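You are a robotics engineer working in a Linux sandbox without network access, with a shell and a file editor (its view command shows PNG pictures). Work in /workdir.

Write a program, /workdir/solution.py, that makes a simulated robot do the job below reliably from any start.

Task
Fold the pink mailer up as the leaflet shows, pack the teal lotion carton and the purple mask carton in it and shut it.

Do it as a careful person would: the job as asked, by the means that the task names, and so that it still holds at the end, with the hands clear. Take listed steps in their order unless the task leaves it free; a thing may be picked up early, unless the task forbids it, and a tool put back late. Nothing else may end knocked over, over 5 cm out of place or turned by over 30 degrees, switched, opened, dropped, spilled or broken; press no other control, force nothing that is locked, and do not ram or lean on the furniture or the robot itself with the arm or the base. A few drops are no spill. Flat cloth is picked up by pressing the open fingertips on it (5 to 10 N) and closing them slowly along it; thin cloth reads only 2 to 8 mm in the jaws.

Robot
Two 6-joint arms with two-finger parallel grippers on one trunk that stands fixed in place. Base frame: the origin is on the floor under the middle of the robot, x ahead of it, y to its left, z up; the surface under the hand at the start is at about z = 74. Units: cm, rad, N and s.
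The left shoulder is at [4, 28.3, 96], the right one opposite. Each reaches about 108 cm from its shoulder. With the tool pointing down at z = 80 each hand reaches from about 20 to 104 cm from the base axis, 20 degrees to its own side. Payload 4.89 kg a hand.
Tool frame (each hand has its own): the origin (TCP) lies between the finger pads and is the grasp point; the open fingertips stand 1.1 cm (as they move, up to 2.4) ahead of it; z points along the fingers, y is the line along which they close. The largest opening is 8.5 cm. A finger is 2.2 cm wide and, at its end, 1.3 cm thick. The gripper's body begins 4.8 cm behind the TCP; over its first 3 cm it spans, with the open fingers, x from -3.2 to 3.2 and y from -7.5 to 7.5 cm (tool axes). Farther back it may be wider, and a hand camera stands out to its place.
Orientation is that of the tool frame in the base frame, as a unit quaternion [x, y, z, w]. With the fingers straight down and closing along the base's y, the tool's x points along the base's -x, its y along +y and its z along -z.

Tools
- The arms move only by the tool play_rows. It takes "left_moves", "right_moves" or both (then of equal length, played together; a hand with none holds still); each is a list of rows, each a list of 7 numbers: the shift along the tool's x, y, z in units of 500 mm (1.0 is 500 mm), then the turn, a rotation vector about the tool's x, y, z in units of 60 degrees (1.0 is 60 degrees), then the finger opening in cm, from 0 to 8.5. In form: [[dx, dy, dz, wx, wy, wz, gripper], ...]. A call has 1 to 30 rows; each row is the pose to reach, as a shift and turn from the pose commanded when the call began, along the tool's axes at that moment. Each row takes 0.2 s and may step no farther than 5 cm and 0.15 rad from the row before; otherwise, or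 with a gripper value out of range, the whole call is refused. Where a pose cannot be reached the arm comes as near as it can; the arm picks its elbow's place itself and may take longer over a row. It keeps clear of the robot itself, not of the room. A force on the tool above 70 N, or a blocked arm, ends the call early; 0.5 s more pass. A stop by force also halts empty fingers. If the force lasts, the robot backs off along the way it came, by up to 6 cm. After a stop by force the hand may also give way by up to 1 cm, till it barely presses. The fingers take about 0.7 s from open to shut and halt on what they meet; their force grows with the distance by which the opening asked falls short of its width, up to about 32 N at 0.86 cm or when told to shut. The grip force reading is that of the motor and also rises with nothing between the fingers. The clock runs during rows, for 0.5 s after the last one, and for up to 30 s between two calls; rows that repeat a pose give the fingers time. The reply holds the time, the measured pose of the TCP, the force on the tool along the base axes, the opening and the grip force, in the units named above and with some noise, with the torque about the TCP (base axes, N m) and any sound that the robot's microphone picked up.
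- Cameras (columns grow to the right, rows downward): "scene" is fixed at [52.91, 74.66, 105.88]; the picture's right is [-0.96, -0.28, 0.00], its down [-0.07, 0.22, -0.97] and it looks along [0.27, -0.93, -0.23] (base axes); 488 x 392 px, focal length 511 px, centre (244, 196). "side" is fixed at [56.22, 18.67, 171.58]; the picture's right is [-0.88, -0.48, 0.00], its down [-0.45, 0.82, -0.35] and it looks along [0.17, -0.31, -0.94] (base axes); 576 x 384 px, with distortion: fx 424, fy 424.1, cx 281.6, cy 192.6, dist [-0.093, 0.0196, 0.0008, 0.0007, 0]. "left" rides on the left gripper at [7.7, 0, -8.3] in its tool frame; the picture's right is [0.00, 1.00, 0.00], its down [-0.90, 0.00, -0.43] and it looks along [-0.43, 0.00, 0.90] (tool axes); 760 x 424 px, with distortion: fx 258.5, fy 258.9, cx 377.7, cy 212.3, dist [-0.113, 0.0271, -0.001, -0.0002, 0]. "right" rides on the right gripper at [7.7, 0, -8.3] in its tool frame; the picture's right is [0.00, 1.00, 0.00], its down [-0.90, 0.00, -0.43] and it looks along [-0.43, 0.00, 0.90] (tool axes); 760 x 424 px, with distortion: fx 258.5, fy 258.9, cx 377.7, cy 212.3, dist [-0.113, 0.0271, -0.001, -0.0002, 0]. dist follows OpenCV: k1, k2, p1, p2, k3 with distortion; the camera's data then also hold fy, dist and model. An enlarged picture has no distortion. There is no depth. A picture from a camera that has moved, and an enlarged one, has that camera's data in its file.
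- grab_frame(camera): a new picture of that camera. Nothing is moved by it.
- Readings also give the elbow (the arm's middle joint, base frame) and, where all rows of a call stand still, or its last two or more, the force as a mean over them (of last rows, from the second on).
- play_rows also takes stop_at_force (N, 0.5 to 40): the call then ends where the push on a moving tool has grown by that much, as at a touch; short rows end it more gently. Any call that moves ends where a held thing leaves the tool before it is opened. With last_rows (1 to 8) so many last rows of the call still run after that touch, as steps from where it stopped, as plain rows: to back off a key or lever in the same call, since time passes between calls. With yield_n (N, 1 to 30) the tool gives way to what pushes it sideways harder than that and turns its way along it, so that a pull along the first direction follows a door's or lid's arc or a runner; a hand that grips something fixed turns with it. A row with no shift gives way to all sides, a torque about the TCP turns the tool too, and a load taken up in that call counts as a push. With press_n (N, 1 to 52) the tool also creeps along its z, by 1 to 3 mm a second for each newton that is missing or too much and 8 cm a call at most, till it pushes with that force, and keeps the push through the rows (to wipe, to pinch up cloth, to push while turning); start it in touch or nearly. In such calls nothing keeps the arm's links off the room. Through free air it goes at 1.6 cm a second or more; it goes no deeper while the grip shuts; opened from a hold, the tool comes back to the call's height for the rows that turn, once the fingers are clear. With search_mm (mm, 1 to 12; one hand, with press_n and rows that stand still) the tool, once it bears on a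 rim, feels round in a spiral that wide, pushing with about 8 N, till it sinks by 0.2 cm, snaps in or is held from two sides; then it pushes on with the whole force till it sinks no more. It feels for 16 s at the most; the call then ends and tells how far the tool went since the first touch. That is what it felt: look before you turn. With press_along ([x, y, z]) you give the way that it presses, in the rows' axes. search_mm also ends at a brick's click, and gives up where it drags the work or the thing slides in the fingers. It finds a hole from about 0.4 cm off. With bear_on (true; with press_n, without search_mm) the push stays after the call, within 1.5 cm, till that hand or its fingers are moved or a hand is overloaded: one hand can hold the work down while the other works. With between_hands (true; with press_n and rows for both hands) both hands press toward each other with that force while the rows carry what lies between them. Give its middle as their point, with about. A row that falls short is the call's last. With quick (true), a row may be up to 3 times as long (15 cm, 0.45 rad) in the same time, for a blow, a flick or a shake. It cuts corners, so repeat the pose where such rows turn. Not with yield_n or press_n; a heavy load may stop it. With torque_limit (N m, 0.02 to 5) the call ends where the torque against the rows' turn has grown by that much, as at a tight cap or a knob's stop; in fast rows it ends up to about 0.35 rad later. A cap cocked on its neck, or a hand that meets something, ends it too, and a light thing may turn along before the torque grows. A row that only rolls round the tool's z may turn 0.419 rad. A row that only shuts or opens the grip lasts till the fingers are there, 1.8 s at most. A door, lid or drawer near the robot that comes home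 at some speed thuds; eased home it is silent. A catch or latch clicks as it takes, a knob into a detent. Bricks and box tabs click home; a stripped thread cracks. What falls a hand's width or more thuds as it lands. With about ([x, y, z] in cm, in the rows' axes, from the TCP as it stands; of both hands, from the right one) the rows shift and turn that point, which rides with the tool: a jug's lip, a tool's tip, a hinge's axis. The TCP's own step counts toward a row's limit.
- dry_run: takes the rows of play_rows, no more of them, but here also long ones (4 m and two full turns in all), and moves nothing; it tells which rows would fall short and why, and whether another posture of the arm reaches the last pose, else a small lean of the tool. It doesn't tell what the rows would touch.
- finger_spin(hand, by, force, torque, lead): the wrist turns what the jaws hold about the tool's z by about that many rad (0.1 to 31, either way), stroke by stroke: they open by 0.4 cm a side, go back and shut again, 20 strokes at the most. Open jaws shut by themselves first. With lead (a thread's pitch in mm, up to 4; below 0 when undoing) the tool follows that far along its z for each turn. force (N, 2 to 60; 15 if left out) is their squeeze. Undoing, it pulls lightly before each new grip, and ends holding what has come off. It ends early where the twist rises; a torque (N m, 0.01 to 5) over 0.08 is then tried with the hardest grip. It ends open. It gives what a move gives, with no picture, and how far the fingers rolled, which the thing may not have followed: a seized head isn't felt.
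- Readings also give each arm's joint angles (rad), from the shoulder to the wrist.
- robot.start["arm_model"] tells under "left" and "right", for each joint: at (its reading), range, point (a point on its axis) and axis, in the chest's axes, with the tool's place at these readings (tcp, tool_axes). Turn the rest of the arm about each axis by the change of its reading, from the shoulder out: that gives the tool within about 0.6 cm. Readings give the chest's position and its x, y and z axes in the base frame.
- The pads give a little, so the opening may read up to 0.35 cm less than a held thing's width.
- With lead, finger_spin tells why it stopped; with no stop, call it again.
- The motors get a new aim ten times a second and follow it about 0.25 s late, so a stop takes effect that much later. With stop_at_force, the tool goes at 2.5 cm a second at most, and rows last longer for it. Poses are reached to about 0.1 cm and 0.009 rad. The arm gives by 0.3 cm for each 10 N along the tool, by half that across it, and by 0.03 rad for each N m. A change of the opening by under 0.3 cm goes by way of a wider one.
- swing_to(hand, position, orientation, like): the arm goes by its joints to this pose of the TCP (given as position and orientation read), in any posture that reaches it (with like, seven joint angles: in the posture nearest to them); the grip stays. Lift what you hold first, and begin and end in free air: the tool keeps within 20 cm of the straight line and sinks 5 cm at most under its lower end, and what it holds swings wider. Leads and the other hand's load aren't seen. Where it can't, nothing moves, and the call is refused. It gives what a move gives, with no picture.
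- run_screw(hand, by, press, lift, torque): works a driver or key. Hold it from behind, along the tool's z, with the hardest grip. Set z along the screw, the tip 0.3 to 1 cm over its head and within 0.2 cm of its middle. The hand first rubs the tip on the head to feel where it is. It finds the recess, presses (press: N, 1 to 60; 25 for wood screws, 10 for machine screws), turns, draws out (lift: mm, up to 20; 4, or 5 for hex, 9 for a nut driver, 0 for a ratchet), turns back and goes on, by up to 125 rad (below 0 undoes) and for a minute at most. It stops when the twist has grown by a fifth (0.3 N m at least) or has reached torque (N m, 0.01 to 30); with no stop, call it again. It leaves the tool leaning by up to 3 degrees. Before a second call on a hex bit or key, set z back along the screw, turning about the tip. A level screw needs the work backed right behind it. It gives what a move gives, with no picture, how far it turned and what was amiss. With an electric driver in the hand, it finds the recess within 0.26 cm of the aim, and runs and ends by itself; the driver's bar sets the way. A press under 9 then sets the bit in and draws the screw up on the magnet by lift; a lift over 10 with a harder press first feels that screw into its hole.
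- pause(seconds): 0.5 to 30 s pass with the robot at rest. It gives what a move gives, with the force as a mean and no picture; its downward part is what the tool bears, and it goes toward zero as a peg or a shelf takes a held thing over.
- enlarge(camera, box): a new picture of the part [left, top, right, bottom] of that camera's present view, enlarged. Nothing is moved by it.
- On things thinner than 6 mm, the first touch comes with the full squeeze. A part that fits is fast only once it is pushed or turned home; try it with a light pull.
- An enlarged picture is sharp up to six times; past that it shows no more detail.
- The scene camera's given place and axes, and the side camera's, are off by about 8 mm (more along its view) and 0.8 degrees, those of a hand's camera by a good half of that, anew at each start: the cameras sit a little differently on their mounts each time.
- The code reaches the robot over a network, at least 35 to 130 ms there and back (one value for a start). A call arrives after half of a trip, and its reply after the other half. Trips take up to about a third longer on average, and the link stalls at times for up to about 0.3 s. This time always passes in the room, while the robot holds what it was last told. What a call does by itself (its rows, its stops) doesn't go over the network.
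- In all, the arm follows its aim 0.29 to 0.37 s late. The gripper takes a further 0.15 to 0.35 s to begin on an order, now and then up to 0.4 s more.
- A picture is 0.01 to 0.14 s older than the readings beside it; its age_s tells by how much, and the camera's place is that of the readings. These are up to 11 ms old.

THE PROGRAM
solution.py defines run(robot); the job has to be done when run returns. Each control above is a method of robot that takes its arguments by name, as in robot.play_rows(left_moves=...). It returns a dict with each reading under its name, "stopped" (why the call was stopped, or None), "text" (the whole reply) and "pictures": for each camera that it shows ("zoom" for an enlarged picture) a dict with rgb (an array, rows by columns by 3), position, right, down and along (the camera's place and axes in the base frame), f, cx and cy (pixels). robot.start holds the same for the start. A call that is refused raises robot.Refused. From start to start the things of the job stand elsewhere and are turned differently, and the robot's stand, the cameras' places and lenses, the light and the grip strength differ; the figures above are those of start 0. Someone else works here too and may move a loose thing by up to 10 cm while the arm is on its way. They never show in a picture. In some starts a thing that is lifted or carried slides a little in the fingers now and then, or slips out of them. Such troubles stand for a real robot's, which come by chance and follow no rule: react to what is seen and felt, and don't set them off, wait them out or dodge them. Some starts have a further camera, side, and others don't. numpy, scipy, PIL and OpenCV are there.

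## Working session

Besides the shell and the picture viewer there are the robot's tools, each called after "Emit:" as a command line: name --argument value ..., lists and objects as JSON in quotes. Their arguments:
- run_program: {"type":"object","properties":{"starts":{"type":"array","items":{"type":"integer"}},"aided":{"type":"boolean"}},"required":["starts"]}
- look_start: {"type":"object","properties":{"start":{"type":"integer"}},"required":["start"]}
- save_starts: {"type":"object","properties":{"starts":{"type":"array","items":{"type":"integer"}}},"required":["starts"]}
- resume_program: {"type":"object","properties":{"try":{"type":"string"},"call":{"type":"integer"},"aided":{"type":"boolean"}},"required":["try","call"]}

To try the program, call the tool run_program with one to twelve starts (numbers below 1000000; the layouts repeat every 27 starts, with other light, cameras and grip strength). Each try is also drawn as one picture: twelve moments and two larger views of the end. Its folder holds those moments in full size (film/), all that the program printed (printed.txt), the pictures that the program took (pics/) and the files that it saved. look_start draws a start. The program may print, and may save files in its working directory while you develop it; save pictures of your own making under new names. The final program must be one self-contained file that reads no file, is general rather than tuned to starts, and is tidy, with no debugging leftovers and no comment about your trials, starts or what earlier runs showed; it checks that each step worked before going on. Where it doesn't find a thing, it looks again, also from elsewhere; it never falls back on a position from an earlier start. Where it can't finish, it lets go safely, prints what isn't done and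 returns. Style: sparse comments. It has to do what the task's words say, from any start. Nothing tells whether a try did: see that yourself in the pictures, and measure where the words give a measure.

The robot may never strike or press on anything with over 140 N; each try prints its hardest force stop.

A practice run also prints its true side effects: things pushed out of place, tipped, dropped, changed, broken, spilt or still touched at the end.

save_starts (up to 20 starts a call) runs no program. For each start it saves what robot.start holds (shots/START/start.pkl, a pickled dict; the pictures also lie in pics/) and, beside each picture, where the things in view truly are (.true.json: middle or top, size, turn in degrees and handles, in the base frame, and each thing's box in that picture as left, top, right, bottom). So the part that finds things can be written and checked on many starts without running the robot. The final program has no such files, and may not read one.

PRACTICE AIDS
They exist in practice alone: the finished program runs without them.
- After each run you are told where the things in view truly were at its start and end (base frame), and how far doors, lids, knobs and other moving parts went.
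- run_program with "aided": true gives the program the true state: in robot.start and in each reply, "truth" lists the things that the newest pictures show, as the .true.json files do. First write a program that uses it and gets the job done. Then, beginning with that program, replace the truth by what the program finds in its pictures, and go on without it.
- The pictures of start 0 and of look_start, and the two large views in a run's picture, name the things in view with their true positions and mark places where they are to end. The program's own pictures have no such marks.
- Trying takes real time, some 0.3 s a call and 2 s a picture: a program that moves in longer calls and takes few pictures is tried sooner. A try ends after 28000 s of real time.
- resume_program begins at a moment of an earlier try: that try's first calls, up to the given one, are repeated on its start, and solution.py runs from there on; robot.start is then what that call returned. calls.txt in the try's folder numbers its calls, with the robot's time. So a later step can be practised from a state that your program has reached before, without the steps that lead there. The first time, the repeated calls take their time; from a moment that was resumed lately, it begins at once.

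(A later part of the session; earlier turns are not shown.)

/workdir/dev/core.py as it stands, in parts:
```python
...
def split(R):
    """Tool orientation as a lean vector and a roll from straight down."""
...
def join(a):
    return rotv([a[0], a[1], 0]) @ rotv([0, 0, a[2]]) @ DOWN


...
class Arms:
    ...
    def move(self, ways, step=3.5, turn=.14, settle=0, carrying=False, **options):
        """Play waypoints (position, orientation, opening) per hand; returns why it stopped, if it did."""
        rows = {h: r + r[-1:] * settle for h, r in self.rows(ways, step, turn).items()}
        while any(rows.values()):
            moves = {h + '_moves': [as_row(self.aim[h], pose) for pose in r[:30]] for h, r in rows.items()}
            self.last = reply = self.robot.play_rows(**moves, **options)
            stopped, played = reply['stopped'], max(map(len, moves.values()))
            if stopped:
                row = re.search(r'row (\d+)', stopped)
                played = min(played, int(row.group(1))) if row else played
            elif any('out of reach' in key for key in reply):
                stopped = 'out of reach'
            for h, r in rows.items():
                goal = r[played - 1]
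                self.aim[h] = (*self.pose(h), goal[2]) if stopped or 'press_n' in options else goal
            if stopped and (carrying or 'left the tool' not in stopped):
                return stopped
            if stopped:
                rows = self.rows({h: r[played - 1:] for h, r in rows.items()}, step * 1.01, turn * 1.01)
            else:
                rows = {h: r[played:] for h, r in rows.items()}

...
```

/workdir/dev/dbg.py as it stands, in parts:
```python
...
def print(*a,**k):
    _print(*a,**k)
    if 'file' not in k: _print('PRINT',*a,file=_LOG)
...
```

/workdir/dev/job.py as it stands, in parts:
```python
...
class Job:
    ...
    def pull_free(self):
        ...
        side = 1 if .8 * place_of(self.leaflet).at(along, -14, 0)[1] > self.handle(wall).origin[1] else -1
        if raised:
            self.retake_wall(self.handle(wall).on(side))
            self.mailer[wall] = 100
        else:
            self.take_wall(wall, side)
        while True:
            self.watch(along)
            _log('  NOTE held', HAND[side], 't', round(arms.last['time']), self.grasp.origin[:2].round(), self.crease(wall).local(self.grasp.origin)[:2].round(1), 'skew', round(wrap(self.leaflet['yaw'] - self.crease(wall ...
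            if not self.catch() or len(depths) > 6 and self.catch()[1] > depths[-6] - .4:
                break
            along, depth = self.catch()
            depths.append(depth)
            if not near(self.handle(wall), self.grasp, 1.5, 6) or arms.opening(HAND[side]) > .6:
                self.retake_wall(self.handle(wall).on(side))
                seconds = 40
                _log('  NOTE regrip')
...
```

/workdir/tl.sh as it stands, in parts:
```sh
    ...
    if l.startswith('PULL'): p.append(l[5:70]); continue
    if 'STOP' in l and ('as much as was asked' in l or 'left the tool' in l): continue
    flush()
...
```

```bash
cd /workdir && cat > rl.sh <<'P'
#!/bin/bash
# rl.sh RUN starts... -> one line per strain round
r=$1; shift; for s in "$@"; do echo == $s; python3 - runs/${r}_start$s/log.txt <<'E'
import sys,re,os
p=[]; leaf=''; K=int(os.environ.get('K',2))
for l in open(sys.argv[1]):
    l=' '.join(l.split())
    if l.startswith('PULL'): p.append(l[5:60]); continue
    if p and not l.startswith('#'):
        k=sorted({round(i*(len(p)-1)/K) for i in range(1,K+1)}); print('     ',' | '.join(p[i] for i in k)); p=[]
    if l.startswith('LEAF'): leaf=re.sub(r'^LEAF (True)? ?\[.*?\] ','',l)
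    elif l.startswith('NOTE held'): print(l[10:],'L',leaf)
    elif l.startswith('NOTE'): print(l[5:],leaf if 'draw' in l else '')
    elif l.startswith('PRINT') or l.startswith('==='): print(l[:110])
    elif 'STOP' in l and 'as much as was asked' not in l and 'left the tool' not in l: print('  ',' '.join(l.split()[:3]),l[l.index('STOP'):][:80])
E
done
P
chmod +x rl.sh; ./rl.sh 061 0 6 14 4 | cut -c1-200 | awk '/^==/{n=0} n++<34'
```

```text
== 0
=== step 0 find the things after call 0
=== step 1 fold the back wall up after call 9
draw front 13.5 [100.23 -0.57] -88.5 [-4.2 3.5]
draw front -1.6 [84.70 0.86] -84.9 [-4.6 3.8]
right t 64 [61. -6.] [-0.7 -0.2] skew -24 [ 1.8 29. ] rise 0 str 46 L [87.52 1.94] -83.3 [-4.6 4. ]
      t12 1.85 P18,4,7 g0.30 M-0.6 A1 | t22 3.62 P26,5,9 g0.28 M-1.1 A1
right t 97 [61. -6.] [-2.4 -0.2] skew -33 [ 4.9 29.9] rise 0 str 46 L [89.90 4.18] -90.6 [0.4 2.1]
regrip 
      t12 2.53 P9,2,6 g0.32 M-0.1 A1 | t24 3.62 P36,5,14 g0.28 M-1.0 A0
right t 138 [62. -8.] [-2. -0.3] skew -38 [ 5.3 29.9] rise 0 str 46 L [91.49 5.15] -94.9 [2.8 1.8]
      t15 1.70 P29,3,12 g0.28 M-0.3 A0 | t26 3.44 P42,3,15 g0.36 M-0.7 A0
right t 179 [60. -8.] [-6.1 -0.4] skew -40 [ 5.5 30.1] rise 0 str 46 L [92.25 2.98] -96.9 [4. 1.6]
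regrip 
      t15 1.94 P26,4,11 g0.34 M-0.3 A-1 | t26 3.45 P41,3,16 g0.32 M-0.2 A-1
right t 227 [ 59. -12.] [-3.8 -0.5] skew -38 [ 5.3 29.9] rise 0 str 46 L [89.86 2.00] -95.0 [5. 1.9]
regrip 
      t15 1.79 P28,5,12 g0.27 M-0.3 A-1 | t26 3.52 P40,2,15 g0.36 M-0.1 A-1
right t 276 [ 59. -14.] [-4.7 -0.6] skew -38 [ 5.3 29.9] rise 0 str 46 L [90.34 0.65] -93.9 [6.1 1.9]
regrip 
      t15 1.73 P28,4,11 g0.27 M-0.2 A0 | t27 3.56 P38,1,15 g0.34 M-0.3 A0
right t 326 [ 60. -17.] [-5. -1.2] skew -38 [ 5.3 29.9] rise 0 str 46 L [91.30 0.06] -92.5 [7.3 1.9]
regrip 
      t15 1.85 P27,4,11 g0.31 M-0.2 A0 | t26 3.49 P41,4,16 g0.29 M-0.2 A-0
right t 375 [ 59. -20.] [-4.5 -1.4] skew -38 [ 5.3 29.9] rise 0 str 46 L [89.96 0.03] -90.1 [8.3 1.9]
right t 399 [ 64. -22.] [ 2.4 -0.2] skew -36 [ 4.7 29.6] rise 0 str 46 L [90.43 1.21] -91.5 [8.5 2.4]
regrip 
      t17 1.88 P33,4,13 g0.30 M-0.4 A-0 | t29 3.48 P42,5,17 g0.41 M-0.5 A-1
right t 450 [ 59. -20.] [-4.7 -0.3] skew -39 [ 5.3 30. ] rise 0 str 46 L [89.71 -0.24] -93.1 [9.9 1.7]
regrip 
      t15 1.83 P25,3,11 g0.31 M-0.1 A0 | t27 3.66 P39,3,16 g0.35 M-0.4 A-1
right t 501 [ 57. -23.] [-4.8 -0.9] skew -40 [ 5.5 30.2] rise 0 str 46 L [88.48 -1.54] -92.2 [10.3 1.5]
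regrip 
      t12 1.72 P19,3,9 g0.30 M-0.3 A0 | t24 3.46 P37,3,14 g0.32 M-0.3 A-1
right t 547 [ 56. -25.] [-4.9 -1. ] skew -40 [ 5.5 30.2] rise 0 str 46 L [86.97 -3.01] -90.0 [10.3 1.5]
regrip 
== 6
=== step 0 find the things after call 0
=== step 1 fold the back wall up after call 9
draw front 9.6 [93.53 2.58] -78.0 [7.8 2. ]
draw front -0.5 [82.80 0.80] -80.8 [7. 2.7]
left t 60 [56. -1.] [-0.2 -0.4] skew 30 [-3.6 29.3] rise 0 str 46 L [83.63 0.06] -78.1 [7.3 3.2]
      t16 2.29 P30,-5,10 g0.29 M0.8 A0 | t27 3.41 P43,-5,14 g0.29 M1.2 A-0
left t 96 [56. -1.] [ 1.8 -0.4] skew 37 [-5.4 30. ] rise 0 str 46 L [85.61 -0.16] -71.5 [4.2 1.7]
      t18 1.89 P42,-4,14 g0.31 M0.7 A-0 | t32 3.61 P42,-4,15 g0.30 M1.2 A-0
left t 139 [56. -1.] [ 6. -0.9] skew 43 [-6. 30.4] rise 0 str 46 L [88.38 1.86] -66.3 [2.6 1. ]
regrip 
      t14 1.85 P28,-3,10 g0.35 M0.1 A0 | t25 3.41 P41,-4,15 g0.27 M0.3 A-1
left t 184 [56. 3.] [ 3.2 -1.2] skew 43 [-8.3 27.3] rise 0 str 46 L [87.97 1.93] -67.2 [-2.2 1.7]
regrip 
      t9 1.53 P16,-1,7 g0.37 M-0.2 A1 | t16 3.79 P10,-4,8 g0.48 M-0.1 A1
left t 220 [57. 8.] [-2.8 -1.4] skew 40 [-7.6 27.2] rise 0 str 46 L [87.18 -2.12] -71.3 [-4.2 2.4]
regrip 
      t12 2.28 P10,-3,7 g0.37 M-0.1 A1 | t19 4.08 P10,-4,9 g0.41 M-0.2 A1
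left t 254 [58. 6.] [-1.5 -1.4] skew 41 [-7.9 27.3] rise 0 str 46 L [89.80 -5.88] -71.7 [-7.7 2.2]
regrip 
      t12 2.47 P11,-4,7 g0.46 M-0.1 A1 | t21 3.82 P29,-4,12 g0.49 M-0.3 A1
left t 291 [60. 6.] [-2.4 -1.6] skew 35 [-7.1 27.5] rise 0 str 46 L [90.16 -10.23] -79.0 [-9.3 2.9]
regrip 
      t12 1.75 P21,-2,9 g0.30 M-0.1 A0 | t19 4.24 P11,-4,11 g0.38 M-0.2 A1
left t 326 [61. 5.] [-0.5 -1.6] skew 36 [-4.7 29.6] rise 0 str 46 L [93.74 -13.06] -77.2 [-10. 2.4]
left t 349 [64. 5.] [-2.9 -0.2] skew 39 [-7.6 27.4] rise 0 str 46 L [94.78 -14.59] -74.6 [-13.5 2.4]
      t9 1.28 P21,-3,9 g0.34 M0.1 A1 | t16 3.45 P20,-3,12 g0.36 M0.0 A2
left t 380 [62. 5.] [-2.2 -0.4] skew 39 [-5.4 30. ] rise 0 str 46 L [94.66 -13.81] -72.6 [-10.8 1.7]
regrip 
      t14 1.88 P31,-4,14 g0.26 M0.6 A-0 | t24 3.34 P39,-3,20 g0.30 M0.7 A-0 out of reach
left t 425 [59. 2.] [ 3.6 -0.8] skew 44 [-8.6 27.3] rise 0 str 42 L [95.62 -11.34] -67.6 [-15.1 1.4]
regrip 
      t12 2.31 P14,-3,9 g0.35 M0.1 A1 | t21 3.60 P33,-4,15 g0.30 M-0.0 A1
left t 467 [58. 7.] [-1.3 -0.7] skew 41 [-8.1 27.4] rise 0 str 42 L [91.41 -11.03] -71.1 [-14.4 1.9]
      t14 2.15 P26,-4,12 g0.33 M-0.1 A0 | t23 3.25 P36,-3,17 g0.37 M0.0 A-0 out of reach
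left t 500 [58. 7.] [ 1.2 -0.8] skew 40 [-5.3 30. ] rise 0 str 38 L [92.26 -9.08] -72.7 [-10.7 1.8]
== 14
=== step 0 find the things after call 0
=== step 1 fold the back wall up after call 9
draw right inner 1.7 [99.34 12.44] -98.5 [2.3 3.7]
draw right inner 1.0 [96.92 12.17] -99.0 [2.1 4.5]
draw right inner -1.6 [93.71 11.68] -99.2 [2. 4.9]
left t 76 [66. 20.] [ 2.2 -0.2] skew 14 [ 0.1 32.6] rise 0 str 46 L [96.36 9.64] -101.8 [1.9 5.5]
      t21 1.77 P37,-1,13 g0.31 M0.5 A-1 | t35 3.43 P44,-1,15 g0.29 M0.3 A-1
left t 127 [58. 20.] [ 3.1 -0. ] skew 21 [ 0.1 35. ] rise 0 str 46 L [90.39 9.12] -96.4 [2.2 3.6]
      t19 1.47 P39,-3,13 g0.25 M0.5 A-0 | t33 3.59 P36,-4,15 g0.28 M1.1 A-0
left t 171 [58. 20.] [ 5.7 -0.1] skew 32 [-1.9 35.2] rise 0 str 46 L [91.88 8.31] -88.0 [-0.6 3. ]
regrip 
      t17 1.92 P32,-3,11 g0.32 M0.5 A-0 | t32 6.37 P-0,0,1 g0.00 M0.0 A0
left t 218 [59. 23.] [ 7. -6.] skew 28 [ 0.1 34.1] rise 0 str 46 L [97.49 8.86] -91.7 [-0.3 4.9]
regrip 
      t12 1.18 P24,-2,7 g0.34 M0.4 A-0 | t24 4.45 P24,-6,13 g0.36 M0.6 A-0
left t 266 [61. 24.] [ 3.3 -0.6] skew 37 [-1.9 34.7] rise 0 str 46 L [94.20 6.10] -83.9 [-4.4 3.6]
      t19 2.39 P36,-3,12 g0.31 M0.5 A-1 | t38 6.53 P-0,0,0 g0.01 M0.0 A-0
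left t 318 [59. 24.] [ 9.5 -5.5] skew 36 [-1.9 34.7] rise 0 str 46 L [98.76 7.06] -87.2 [-4.4 3.5]
regrip 
      t14 1.93 P24,-2,8 g0.37 M0.2 A0 | t26 3.45 P39,-3,12 g0.40 M0.4 A-1
left t 369 [59. 27.] [ 4. -1.4] skew 35 [-1.8 34.8] rise 0 str 46 L [92.33 6.59] -89.1 [-4.4 3.4]
regrip 
      t14 1.77 P25,-3,9 g0.33 M0.3 A-1 | t26 3.67 P36,-7,17 g0.44 M0.9 A-0
left t 417 [59. 27.] [ 3.2 -1.6] skew 35 [-1.6 34.6] rise 0 str 46 L [91.55 4.74] -90.1 [-5.5 3.7]
left t 445 [67. 25.] [ 2.9 -0.2] skew 35 [-3.6 32.7] rise 0 str 46 L [98.15 4.94] -87.6 [-7.8 4.2]
      t12 1.42 P22,-1,8 g0.31 M0.1 A-0 | t24 3.43 P35,-3,14 g0.39 M0.2 A-1
left t 487 [59. 25.] [ 4.4 -0.9] skew 32 [-1.5 34.7] rise 0 str 46 L [91.72 5.31] -90.7 [-5.6 3.7]
regrip 
      t16 1.95 P31,-3,10 g0.30 M0.6 A-1 | t30 4.09 P33,-5,16 g0.28 M0.9 A-1
left t 539 [58. 26.] [ 7.3 -0.7] skew 38 [-2.1 34.9] rise 0 str 46 L [93.28 6.07] -87.3 [-7.3 3.3]
regrip 
      t14 1.68 P25,-3,11 g0.39 M0.3 A0 | t26 3.62 P36,-8,20 g0.53 M0.7 A-1
left t 588 [58. 30.] [ 3. -1.4] skew 38 [-4.1 32.6] rise 0 str 46 L [90.25 4.63] -87.3 [-11.6 3.9]
regrip 
      t12 1.72 P20,-1,7 g0.36 M0.1 A-0 | t25 2.90 P27,-3,14 g0.33 M-0.1 A-1 out of reach
== 4
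=== step 0 find the things after call 0
=== step 1 fold the back wall up after call 9
draw left inner 4.1 [92.64 -15.95] -88.7 [-5.5 3.2]
   #14 t30 slide:1188 STOP stopped in row 16 (right hand): the force on the tool passed its limit at 7
draw left inner 1.5 [89.54 -15.70] -85.5 [-5.3 4.7]
draw left inner -2.2 [86.04 -15.31] -83.8 [-5.4 5.1]
left t 80 [56. -5.] [ 1.6 -0.1] skew 21 [ 0.1 33.1] rise 0 str 46 L [88.97 -16.49] -82.9 [-5.4 5.3]
      t17 1.87 P34,-3,10 g0.33 M0.4 A-0 | t31 4.37 P27,-5,12 g0.35 M0.9 A-0
left t 121 [56. -5.] [ 3. -0.6] skew 27 [-1.5 35.1] rise 0 str 46 L [93.12 -16.64] -77.1 [-7.6 3.1]
      t16 1.37 P40,-2,14 g0.30 M0.5 A-1 | t30 1.91 P41,0,16 g0.35 M0.7 A-3 out of reach
left t 161 [56. -5.] [ 6.4 -2.6] skew 33 [-1.3 34.5] rise 0 str 42 L [95.82 -15.44] -73.1 [-8.3 4. ]
regrip 
      t12 1.67 P24,-3,11 g0.29 M0.1 A0 | t23 3.68 P34,-2,15 g1.35 M0.5 A2
left t 202 [59. -2.] [ 3.5 -2.8] skew 32 [-1.3 34.7] rise 0 str 34 L [98.82 -15.90] -74.6 [-8.6 3.8]
regrip 
      t16 2.46 P27,-2,11 g0.49 M0.2 A0 | t29 3.53 P25,-2,11 g1.38 M0.1 A2
left t 248 [62. -2.] [ 2.7 -3.7] skew 26 [-0. 34.6] rise 0 str 26 L [101.50 -15.99] -78.3 [-7.6 4.3]
regrip 
      t12 2.19 P19,-3,9 g0.41 M-0.3 A1 | t18 3.98 P13,-2,10 g1.09 M-0.5 A8
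left t 283 [66. -2.] [-0. -8.4] skew 9 [ 0. 32.] rise 0 str 26 L [105.78 -16.39] -90.1 [-7.7 5.7]
PRINT free the blank from the leaflet: the card is not between the fingers
right t 311 [75. -8.] [ 0.5 -0. ] skew 1 [ 0. 31.6] rise 0 str 26 L [106.04 -16.29] -90.8 [-8. 5.6]
PRINT free the blank from the leaflet: the leaflet is out of reach
right t 338 [75. -8.] [ 0.5 -0.1] skew 1 [ 0. 31.6] rise 0 str 26 L [106.21 -16.37] -90.7 [-8.1 5.5]
PRINT free the blank from the leaflet: the leaflet is out of reach
=== step 2 fold the front wall up after call 246
PRINT Stopped: could not free the blank from the leaflet. Not done: fold the back wall up, fold the front wall
```

```bash
cd /workdir && ls && ls dev && wc -l dev/core.py dev/see.py dev/job.py
```

```text
__pycache__
c1.py
c2.py
chk.py
ck2.py
clr.py
dev
geo.py
last.sh
lay.py
leaflets.pkl
lg.sh
m.png
m1.png
m1_1.png
m1_2.png
m2.png
mk.sh
mock.py
mont.py
mx.sh
o27.py
ortho.py
pics
reach.py
rel.py
rl.sh
runs
shots
solution.py
st.sh
start0
summ.py
t1.py
t10.py
t11.py
t12.py
t13.py
t14.py
t15.py
t16.py
t17.py
t18.py
t19.py
t2.py
t3.py
t4.py
t5.py
t6.py
t7.py
t8.py
t9.py
tb.py
tl.sh
v1.py
vt.py
wl.sh
aid.py
core.py
dbg.py
e1.py
e2.py
e3.py
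e4.py
e5.py
e6.py
e7.py
e8.py
e9.py
fallback_053.py
job.py
job_v44.py
job_v47.py
job_v53.py
job_v54.py
job_v58.py
job_v59.py
job_v60.py
kin.py
lib0.py
main.py
p1.py
s1.py
s2.py
see.py
see_v53.py
steps.py
steps_old.py
x1.py
x2.py
x3.py
x4.py
x5.py
x6.py
x7.py
x8.py
x9.py
  229 dev/core.py
  327 dev/see.py
 1019 dev/job.py
 1575 total
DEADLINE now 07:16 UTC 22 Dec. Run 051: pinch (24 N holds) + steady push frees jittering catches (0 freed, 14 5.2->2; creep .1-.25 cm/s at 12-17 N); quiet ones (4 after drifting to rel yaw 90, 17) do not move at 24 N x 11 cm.
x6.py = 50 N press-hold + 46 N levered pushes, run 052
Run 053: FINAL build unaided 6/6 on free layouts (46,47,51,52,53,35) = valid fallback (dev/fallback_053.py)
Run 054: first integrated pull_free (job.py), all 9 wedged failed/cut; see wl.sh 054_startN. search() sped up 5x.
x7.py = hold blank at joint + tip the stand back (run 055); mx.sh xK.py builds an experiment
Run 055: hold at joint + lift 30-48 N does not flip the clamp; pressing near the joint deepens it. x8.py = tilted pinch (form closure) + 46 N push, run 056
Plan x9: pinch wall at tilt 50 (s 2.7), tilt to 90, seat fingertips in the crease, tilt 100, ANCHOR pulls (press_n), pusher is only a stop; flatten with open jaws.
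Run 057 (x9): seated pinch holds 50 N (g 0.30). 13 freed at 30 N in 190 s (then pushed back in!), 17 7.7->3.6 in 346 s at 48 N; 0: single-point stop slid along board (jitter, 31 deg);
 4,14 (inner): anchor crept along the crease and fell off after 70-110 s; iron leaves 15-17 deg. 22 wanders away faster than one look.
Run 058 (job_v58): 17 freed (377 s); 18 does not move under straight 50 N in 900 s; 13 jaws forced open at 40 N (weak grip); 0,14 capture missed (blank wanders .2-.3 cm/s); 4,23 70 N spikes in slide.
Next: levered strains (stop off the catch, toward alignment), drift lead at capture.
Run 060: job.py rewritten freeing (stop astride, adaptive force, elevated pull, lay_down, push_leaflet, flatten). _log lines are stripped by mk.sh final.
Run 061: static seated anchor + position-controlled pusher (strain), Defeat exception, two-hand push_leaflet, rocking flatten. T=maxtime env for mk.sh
```

```bash
cd /workdir && grep -n "    def \|^def \|^class " dev/job.py | tr '\n' ' ' | sed 's/  */ /g' | cut -c1-4000; echo; ./rl.sh 061 13 18 23 | cut -c1-200 | awk '/^==/{n=0} n++<30'
```

```text
15:def flap_crease(lid): 19:def on_wall(frame, out, up, tilt, grip=SHUT): 24:def on_board(leaflet, along, height, lean, twist=0., grip=SHUT): 32:def within_reach(side, p): 36:def on_side(side, angles): 40:def looseness(state): 54:def near(a, b, distance, angle): 58:class Job: 59: def __init__(self, robot): 67: def look(self, *hands): 70: def tour(self, stops): 77: def survey(self): 105: def see_leaflet(self, views): 114: def see_carton(self, carton, views, radius): 126: def find_carton(self, carton, views): 130: def see_mailer(self, views, options=({},), radius=14, good=.55): 147: def locate(self, *options): 158: def confirm(self, *hands): 167: def glance(self, side, *options): 175: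 def stand_by(self, *sides): 179: def retreat(self): 196: def persist(self, what, step, done, tries=3): 209: def grasps(self, carton, state, leans): 216: def grasp_pose(self, carton, state, yaw, lean): 220: def choose_grasp(self, carton, state, leans): 226: def pick(self, carton, leans): 251: def work_zone(self): 264: def park(self, carton, zone): 283: def clear_way(self, swept=None): 286: def clear(): 293: def move(): 296: def moved(): 305: def put_in(self, carton): 312: def at(frame, x, y, z): 327: def is_inside(self, carton, box): 337: def pack(self, carton): 338: def packed(): 349: def catch(self, beyond=-.5): 359: def catch_point(self): 362: def crease(self, wall): 367: def far_wall(self): 368: def merit(crease): 373: def handle(self, wall): 380: def see_both(self): 386: def shortfall(self, wall): 390: def draw_out(self, wall): 405: def take_wall(self, wall, side): 428: def retake_wall(self, frame): 436: def seat(self, frame): 441: def move_both(self, by): 445: def draw_by(self, distance): 451: def watch(self, along): 463: def reach_board(self, poses): 476: def strain(self, rise, seconds): 489: def span(): 514: def pull_free(self): 548: def room(self): 553: def push_leaflet(self): 561: def flatten(self, wall): 571: def free_blank(self): 572: def free(): 576: def back(): 593: def plan_stroke(self, blank, goal, haste=1): 618: def slide(self, goal, caught=False): 636: def bring_to_edge(self): 637: def in_place(): 645: def stroke(): 655: def carry(self): 675: def put_in_place(self, depth=3.5, angle=9): 676: def in_place(): 686: def pinch(self, hand): 690: def hold_front(self, side, slack=3., height=2.8, opening=4.5): 703: def hold_top(self, side): 711: def lift_off(self, hand): 715: def let_go(self, hand, opening=4.5, back=9): 721: def fold_wall(self, wall): 732: def push(angle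, radius): 748: def raise_wall(self, wall): 749: def fold(): 756: def upright(): 763: def fold_ears(self, frame): 766: def push(end, angle): 788: def turn_ears_in(self, side): 789: def fold(): 793: def folded(): 799: def right_back_wall(self, frame): 803: def push(angle): 811: def nudge_ears(self, frame): 821: def roll_side(self, frame): 825: def lead(x, z, lean, grip): 830: def raising(angle): 834: def tucking(angle): 867: def press_home(self, frame): 874: def lock_side(self, side): 875: def roll(): 884: def locked(): 891: def fold_wing(self, frame): 894: def push(angle, radius=4.3): 910: def turn_wing_in(self, side): 913: def fold(): 919: def lid_angle(self): 922: def fold_flap(self, frame): 925: def hold(lid, lean, grip=SHUT): 941: def shut_lid(self, frame): 944: def jaws(lid, flap=None, lean=0.): 968: def right_front_wall(self, frame): 977: def close(self): 978: def shut(): 994: def steps(self): 1009:def run(robot): 

== 13
=== step 0 find the things after call 0
=== step 1 fold the back wall up after call 9
draw front 21.3 [97.39 9.76] -88.6 [14.9 4.7]
draw front 3.9 [79.83 4.55] -104.1 [14.9 5.4]
draw front -2.3 [73.68 4.63] -105.0 [14.9 5.5]
left t 103 [56. 5.] [-3.7 -0.1] skew 33 [-7.6 23.7] rise 0 str 46 L [78.20 4.01] -106.8 [14.9 5.9]
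      t19 0.84 P45,-2,10 g0.66 M0.2 A-0 | t40 1.34 P36,0,10 g0.97 M0.1 A0
left t 152 [56. 5.] [-3.1 -0.1] skew 31 [-7.7 23.9] rise 0 str 26 L [79.22 4.61] -107.2 [14.9 5.7]
      t27 0.82 P25,-0,6 g0.29 M-0.1 A1 | t70 1.43 P24,1,8 g0.25 M-0.2 A0
left t 232 [56. 5.] [-0.9 -0.1] skew 31 [-7.6 24. ] rise 0 str 26 L [81.04 5.51] -108.5 [14.9 5.8]
regrip 
      t17 0.65 P25,-1,8 g0.29 M0.0 A-0 | t44 1.08 P24,-1,8 g0.29 M0.1 A0
left t 291 [58. 7.] [-3. -0.2] skew 30 [-7.6 24.1] rise 0 str 26 L [81.98 6.03] -108.5 [14.8 5.8]
      t33 0.56 P24,1,5 g0.31 M-0.1 A0 | t70 0.92 P25,1,5 g0.31 M-0.1 A0
left t 370 [58. 7.] [-1.8 -0.4] skew 29 [-7.4 24.2] rise 0 str 26 L [83.19 6.48] -109.4 [14.8 5.8]
regrip 
      t13 0.41 P25,0,7 g0.36 M0.2 A0 | t42 0.51 P25,1,5 g0.36 M0.1 A-0
left t 428 [59. 8.] [-3.8 -0.4] skew 28 [-7.5 24.3] rise 15 str 26 L [83.78 6.75] -108.6 [14.7 5.8]
      t29 1.15 P25,-2,13 g0.37 M-0.1 A-8 | t72 1.45 P24,-1,13 g0.44 M0.1 A-8
left t 513 [59. 8.] [-3.6 -0.5] skew 26 [-7.4 24.5] rise 15 str 26 L [84.44 6.93] -109.3 [14.9 5.8]
      t46 0.97 P26,-0,11 g0.39 M-0.3 A-7 | t104 1.05 P25,0,11 g0.39 M-0.3 A-7
left t 630 [59. 8.] [-3.4 -0.5] skew 25 [-7.4 24.6] rise 30 str 26 L [84.92 6.83] -110.3 [14.8 5.7]
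left t 652 [60. 8.] [-4.2 -0. ] skew 24 [-7.4 24.6] rise 0 str 26 L [85.28 6.61] -110.2 [14.8 5.7]
== 18
=== step 0 find the things after call 0
=== step 1 fold the back wall up after call 9
draw left inner 9.5 [98.67 -3.23] -87.8 [16.3 2.4]
draw left inner -1.3 [87.42 -2.10] -84.8 [16.4 2.5]
left t 62 [ 56. -14.] [ 2.1 -0.3] skew 18 [-0.7 34.9] rise 0 str 46 L [89.20 -2.13] -85.2 [16.8 3.2]
      t15 0.31 P45,-2,10 g0.48 M-0.1 A-1 | t44 0.60 P47,-1,11 g0.55 M-0.2 A-1
left t 116 [ 56. -14.] [ 2.1 -0.3] skew 17 [-0.8 35. ] rise 0 str 46 L [89.48 -2.08] -85.8 [16.8 3.1]
      t32 0.51 P46,1,11 g0.57 M-0.2 A-1 | t73 0.80 P43,1,9 g0.57 M-0.1 A-1
left t 198 [ 56. -14.] [ 2.1 -0.3] skew 17 [-0.8 35.2] rise 0 str 46 L [89.75 -2.04] -86.1 [16.8 2.9]
      t41 0.52 P44,-1,8 g0.59 M-0.2 A-1 | t101 0.79 P45,-1,9 g0.60 M-0.2 A-1
left t 308 [ 56. -14.] [ 2.1 -0.4] skew 16 [-0.8 35.2] rise 0 str 46 L [89.93 -1.87] -86.2 [16.8 2.9]
      t48 0.68 P46,-1,9 g0.60 M-0.2 A-1 | t122 0.93 P47,1,10 g0.60 M-0.3 A-1
left t 439 [ 56. -14.] [ 2.1 -0.4] skew 16 [-0.8 35.3] rise 0 str 46 L [90.22 -1.82] -86.7 [16.8 2.7]
      t54 0.62 P47,-1,10 g0.54 M-0.1 A-1 | t123 0.82 P41,1,9 g0.60 M-0.2 A-1
left t 572 [ 56. -14.] [ 2.1 -0.5] skew 15 [-0.8 35.4] rise 0 str 46 L [90.57 -1.77] -87.2 [16.7 2.6]
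      t58 0.60 P44,-0,10 g0.55 M-0.3 A-1 | t122 0.85 P45,-1,11 g0.61 M-0.4 A-1
== 23
=== step 0 find the things after call 0
=== step 1 fold the back wall up after call 9
draw front 30.7 [103.79 7.02] -87.7 [-8.1 0.9]
   #29 t54 slide:1188 STOP stopped in row 8 (left hand): the force on the tool passed its limit at 70 
draw front 30.3 [102.74 7.93] -86.8 [-8. 1.3]
draw front 12.1 [84.29 8.06] -82.9 [-8.1 2.8]
draw front -0.8 [75.50 9.42] -72.5 [-8.4 3. ]
left t 127 [56. 29.] [-2.2 0.3] skew 69 [-10.4 22.1] rise 0 str 46 L [78.65 9.47] -71.5 [-8.7 3. ]
      t11 1.68 P19,-8,9 g0.33 M0.6 A2 | t22 3.85 P30,-11,13 g0.43 M1.2 A1
left t 158 [56. 29.] [-2. 0.3] skew 69 [-10.4 21.9] rise 0 str 46 L [79.86 9.99] -68.9 [-9.5 3.1]
      t11 1.69 P19,-7,9 g0.34 M0.3 A1 | t22 3.73 P32,-10,15 g0.48 M0.6 A-0
left t 189 [56. 29.] [-1.7 0.3] skew 70 [-10.4 22.1] rise 0 str 46 L [80.44 9.98] -68.4 [-9.7 3. ]
      t11 1.55 P19,-7,8 g0.35 M0.3 A0 | t23 3.64 P32,-9,14 g0.47 M0.6 A-0
left t 220 [56. 29.] [-1.3 0.2] skew 68 [-10.6 22.1] rise 0 str 46 L [80.88 10.10] -69.4 [-9.9 2.8]
      t12 1.33 P23,-7,11 g0.38 M0.4 A-0 | t23 3.55 P36,-9,15 g0.47 M0.6 A0
left t 252 [56. 29.] [-1. 0.1] skew 67 [-10.8 22.2] rise 0 str 46 L [81.32 10.24] -70.4 [-10.1 2.6]
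regrip 
      t11 1.63 P19,-7,9 g0.34 M0.5 A-0 | t20 3.41 P29,-9,12 g0.51 M0.7 A0
left t 290 [55. 31.] [-2.9 0.1] skew 65 [-11. 22.3] rise 0 str 46 L [80.11 11.35] -69.5 [-10.2 2.4]
      t11 1.53 P21,-7,10 g0.35 M0.4 A0 | t22 3.71 P35,-8,16 g0.63 M0.6 A-0
left t 321 [55. 31.] [-2.6 0. ] skew 63 [-11.2 22.4] rise 0 str 46 L [80.55 11.57] -70.5 [-10.4 2.1]
      t11 1.28 P23,-6,10 g0.36 M0.5 A-0 | t22 3.59 P35,-8,16 g0.59 M0.6 A-1
left t 355 [53. 31.] [-2.3 -0. ] skew 62 [-11.6 22.5] rise 0 str 46 L [79.17 11.74] -71.5 [-10.8 1.8]
regrip 
      t11 1.48 P21,-6,9 g0.38 M0.7 A-0 | t22 3.79 P32,-8,13 g0.87 M0.9 A-1
left t 392 [54. 32.] [-3.9 -0.1] skew 59 [-12.1 22.8] rise 0 str 42 L [80.80 13.04] -70.3 [-11.3 1.3]
      t11 1.51 P21,-5,8 g0.37 M0.3 A0 | t22 3.42 P34,-5,13 g0.96 M0.4 A-0
left t 427 [50. 32.] [-3.8 -0.3] skew 57 [-12.3 23.1] rise 0 str 30 L [77.15 12.91] -72.2 [-11.4 0.9]
      t17 2.07 P26,-4,9 g0.49 M0.3 A-0 | t30 3.46 P26,-5,11 g0.58 M0.5 A-0
left t 466 [50. 32.] [-3.5 -0.4] skew 55 [-12.5 23.5] rise 0 str 30 L [78.08 11.99] -73.4 [-12.6 0.6]
regrip 
=== step 2 fold the front wall up after call 375
PRINT Stopped: the mailer is not found in the shape expected. Not done: fold the back wall up, fold the front 
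```

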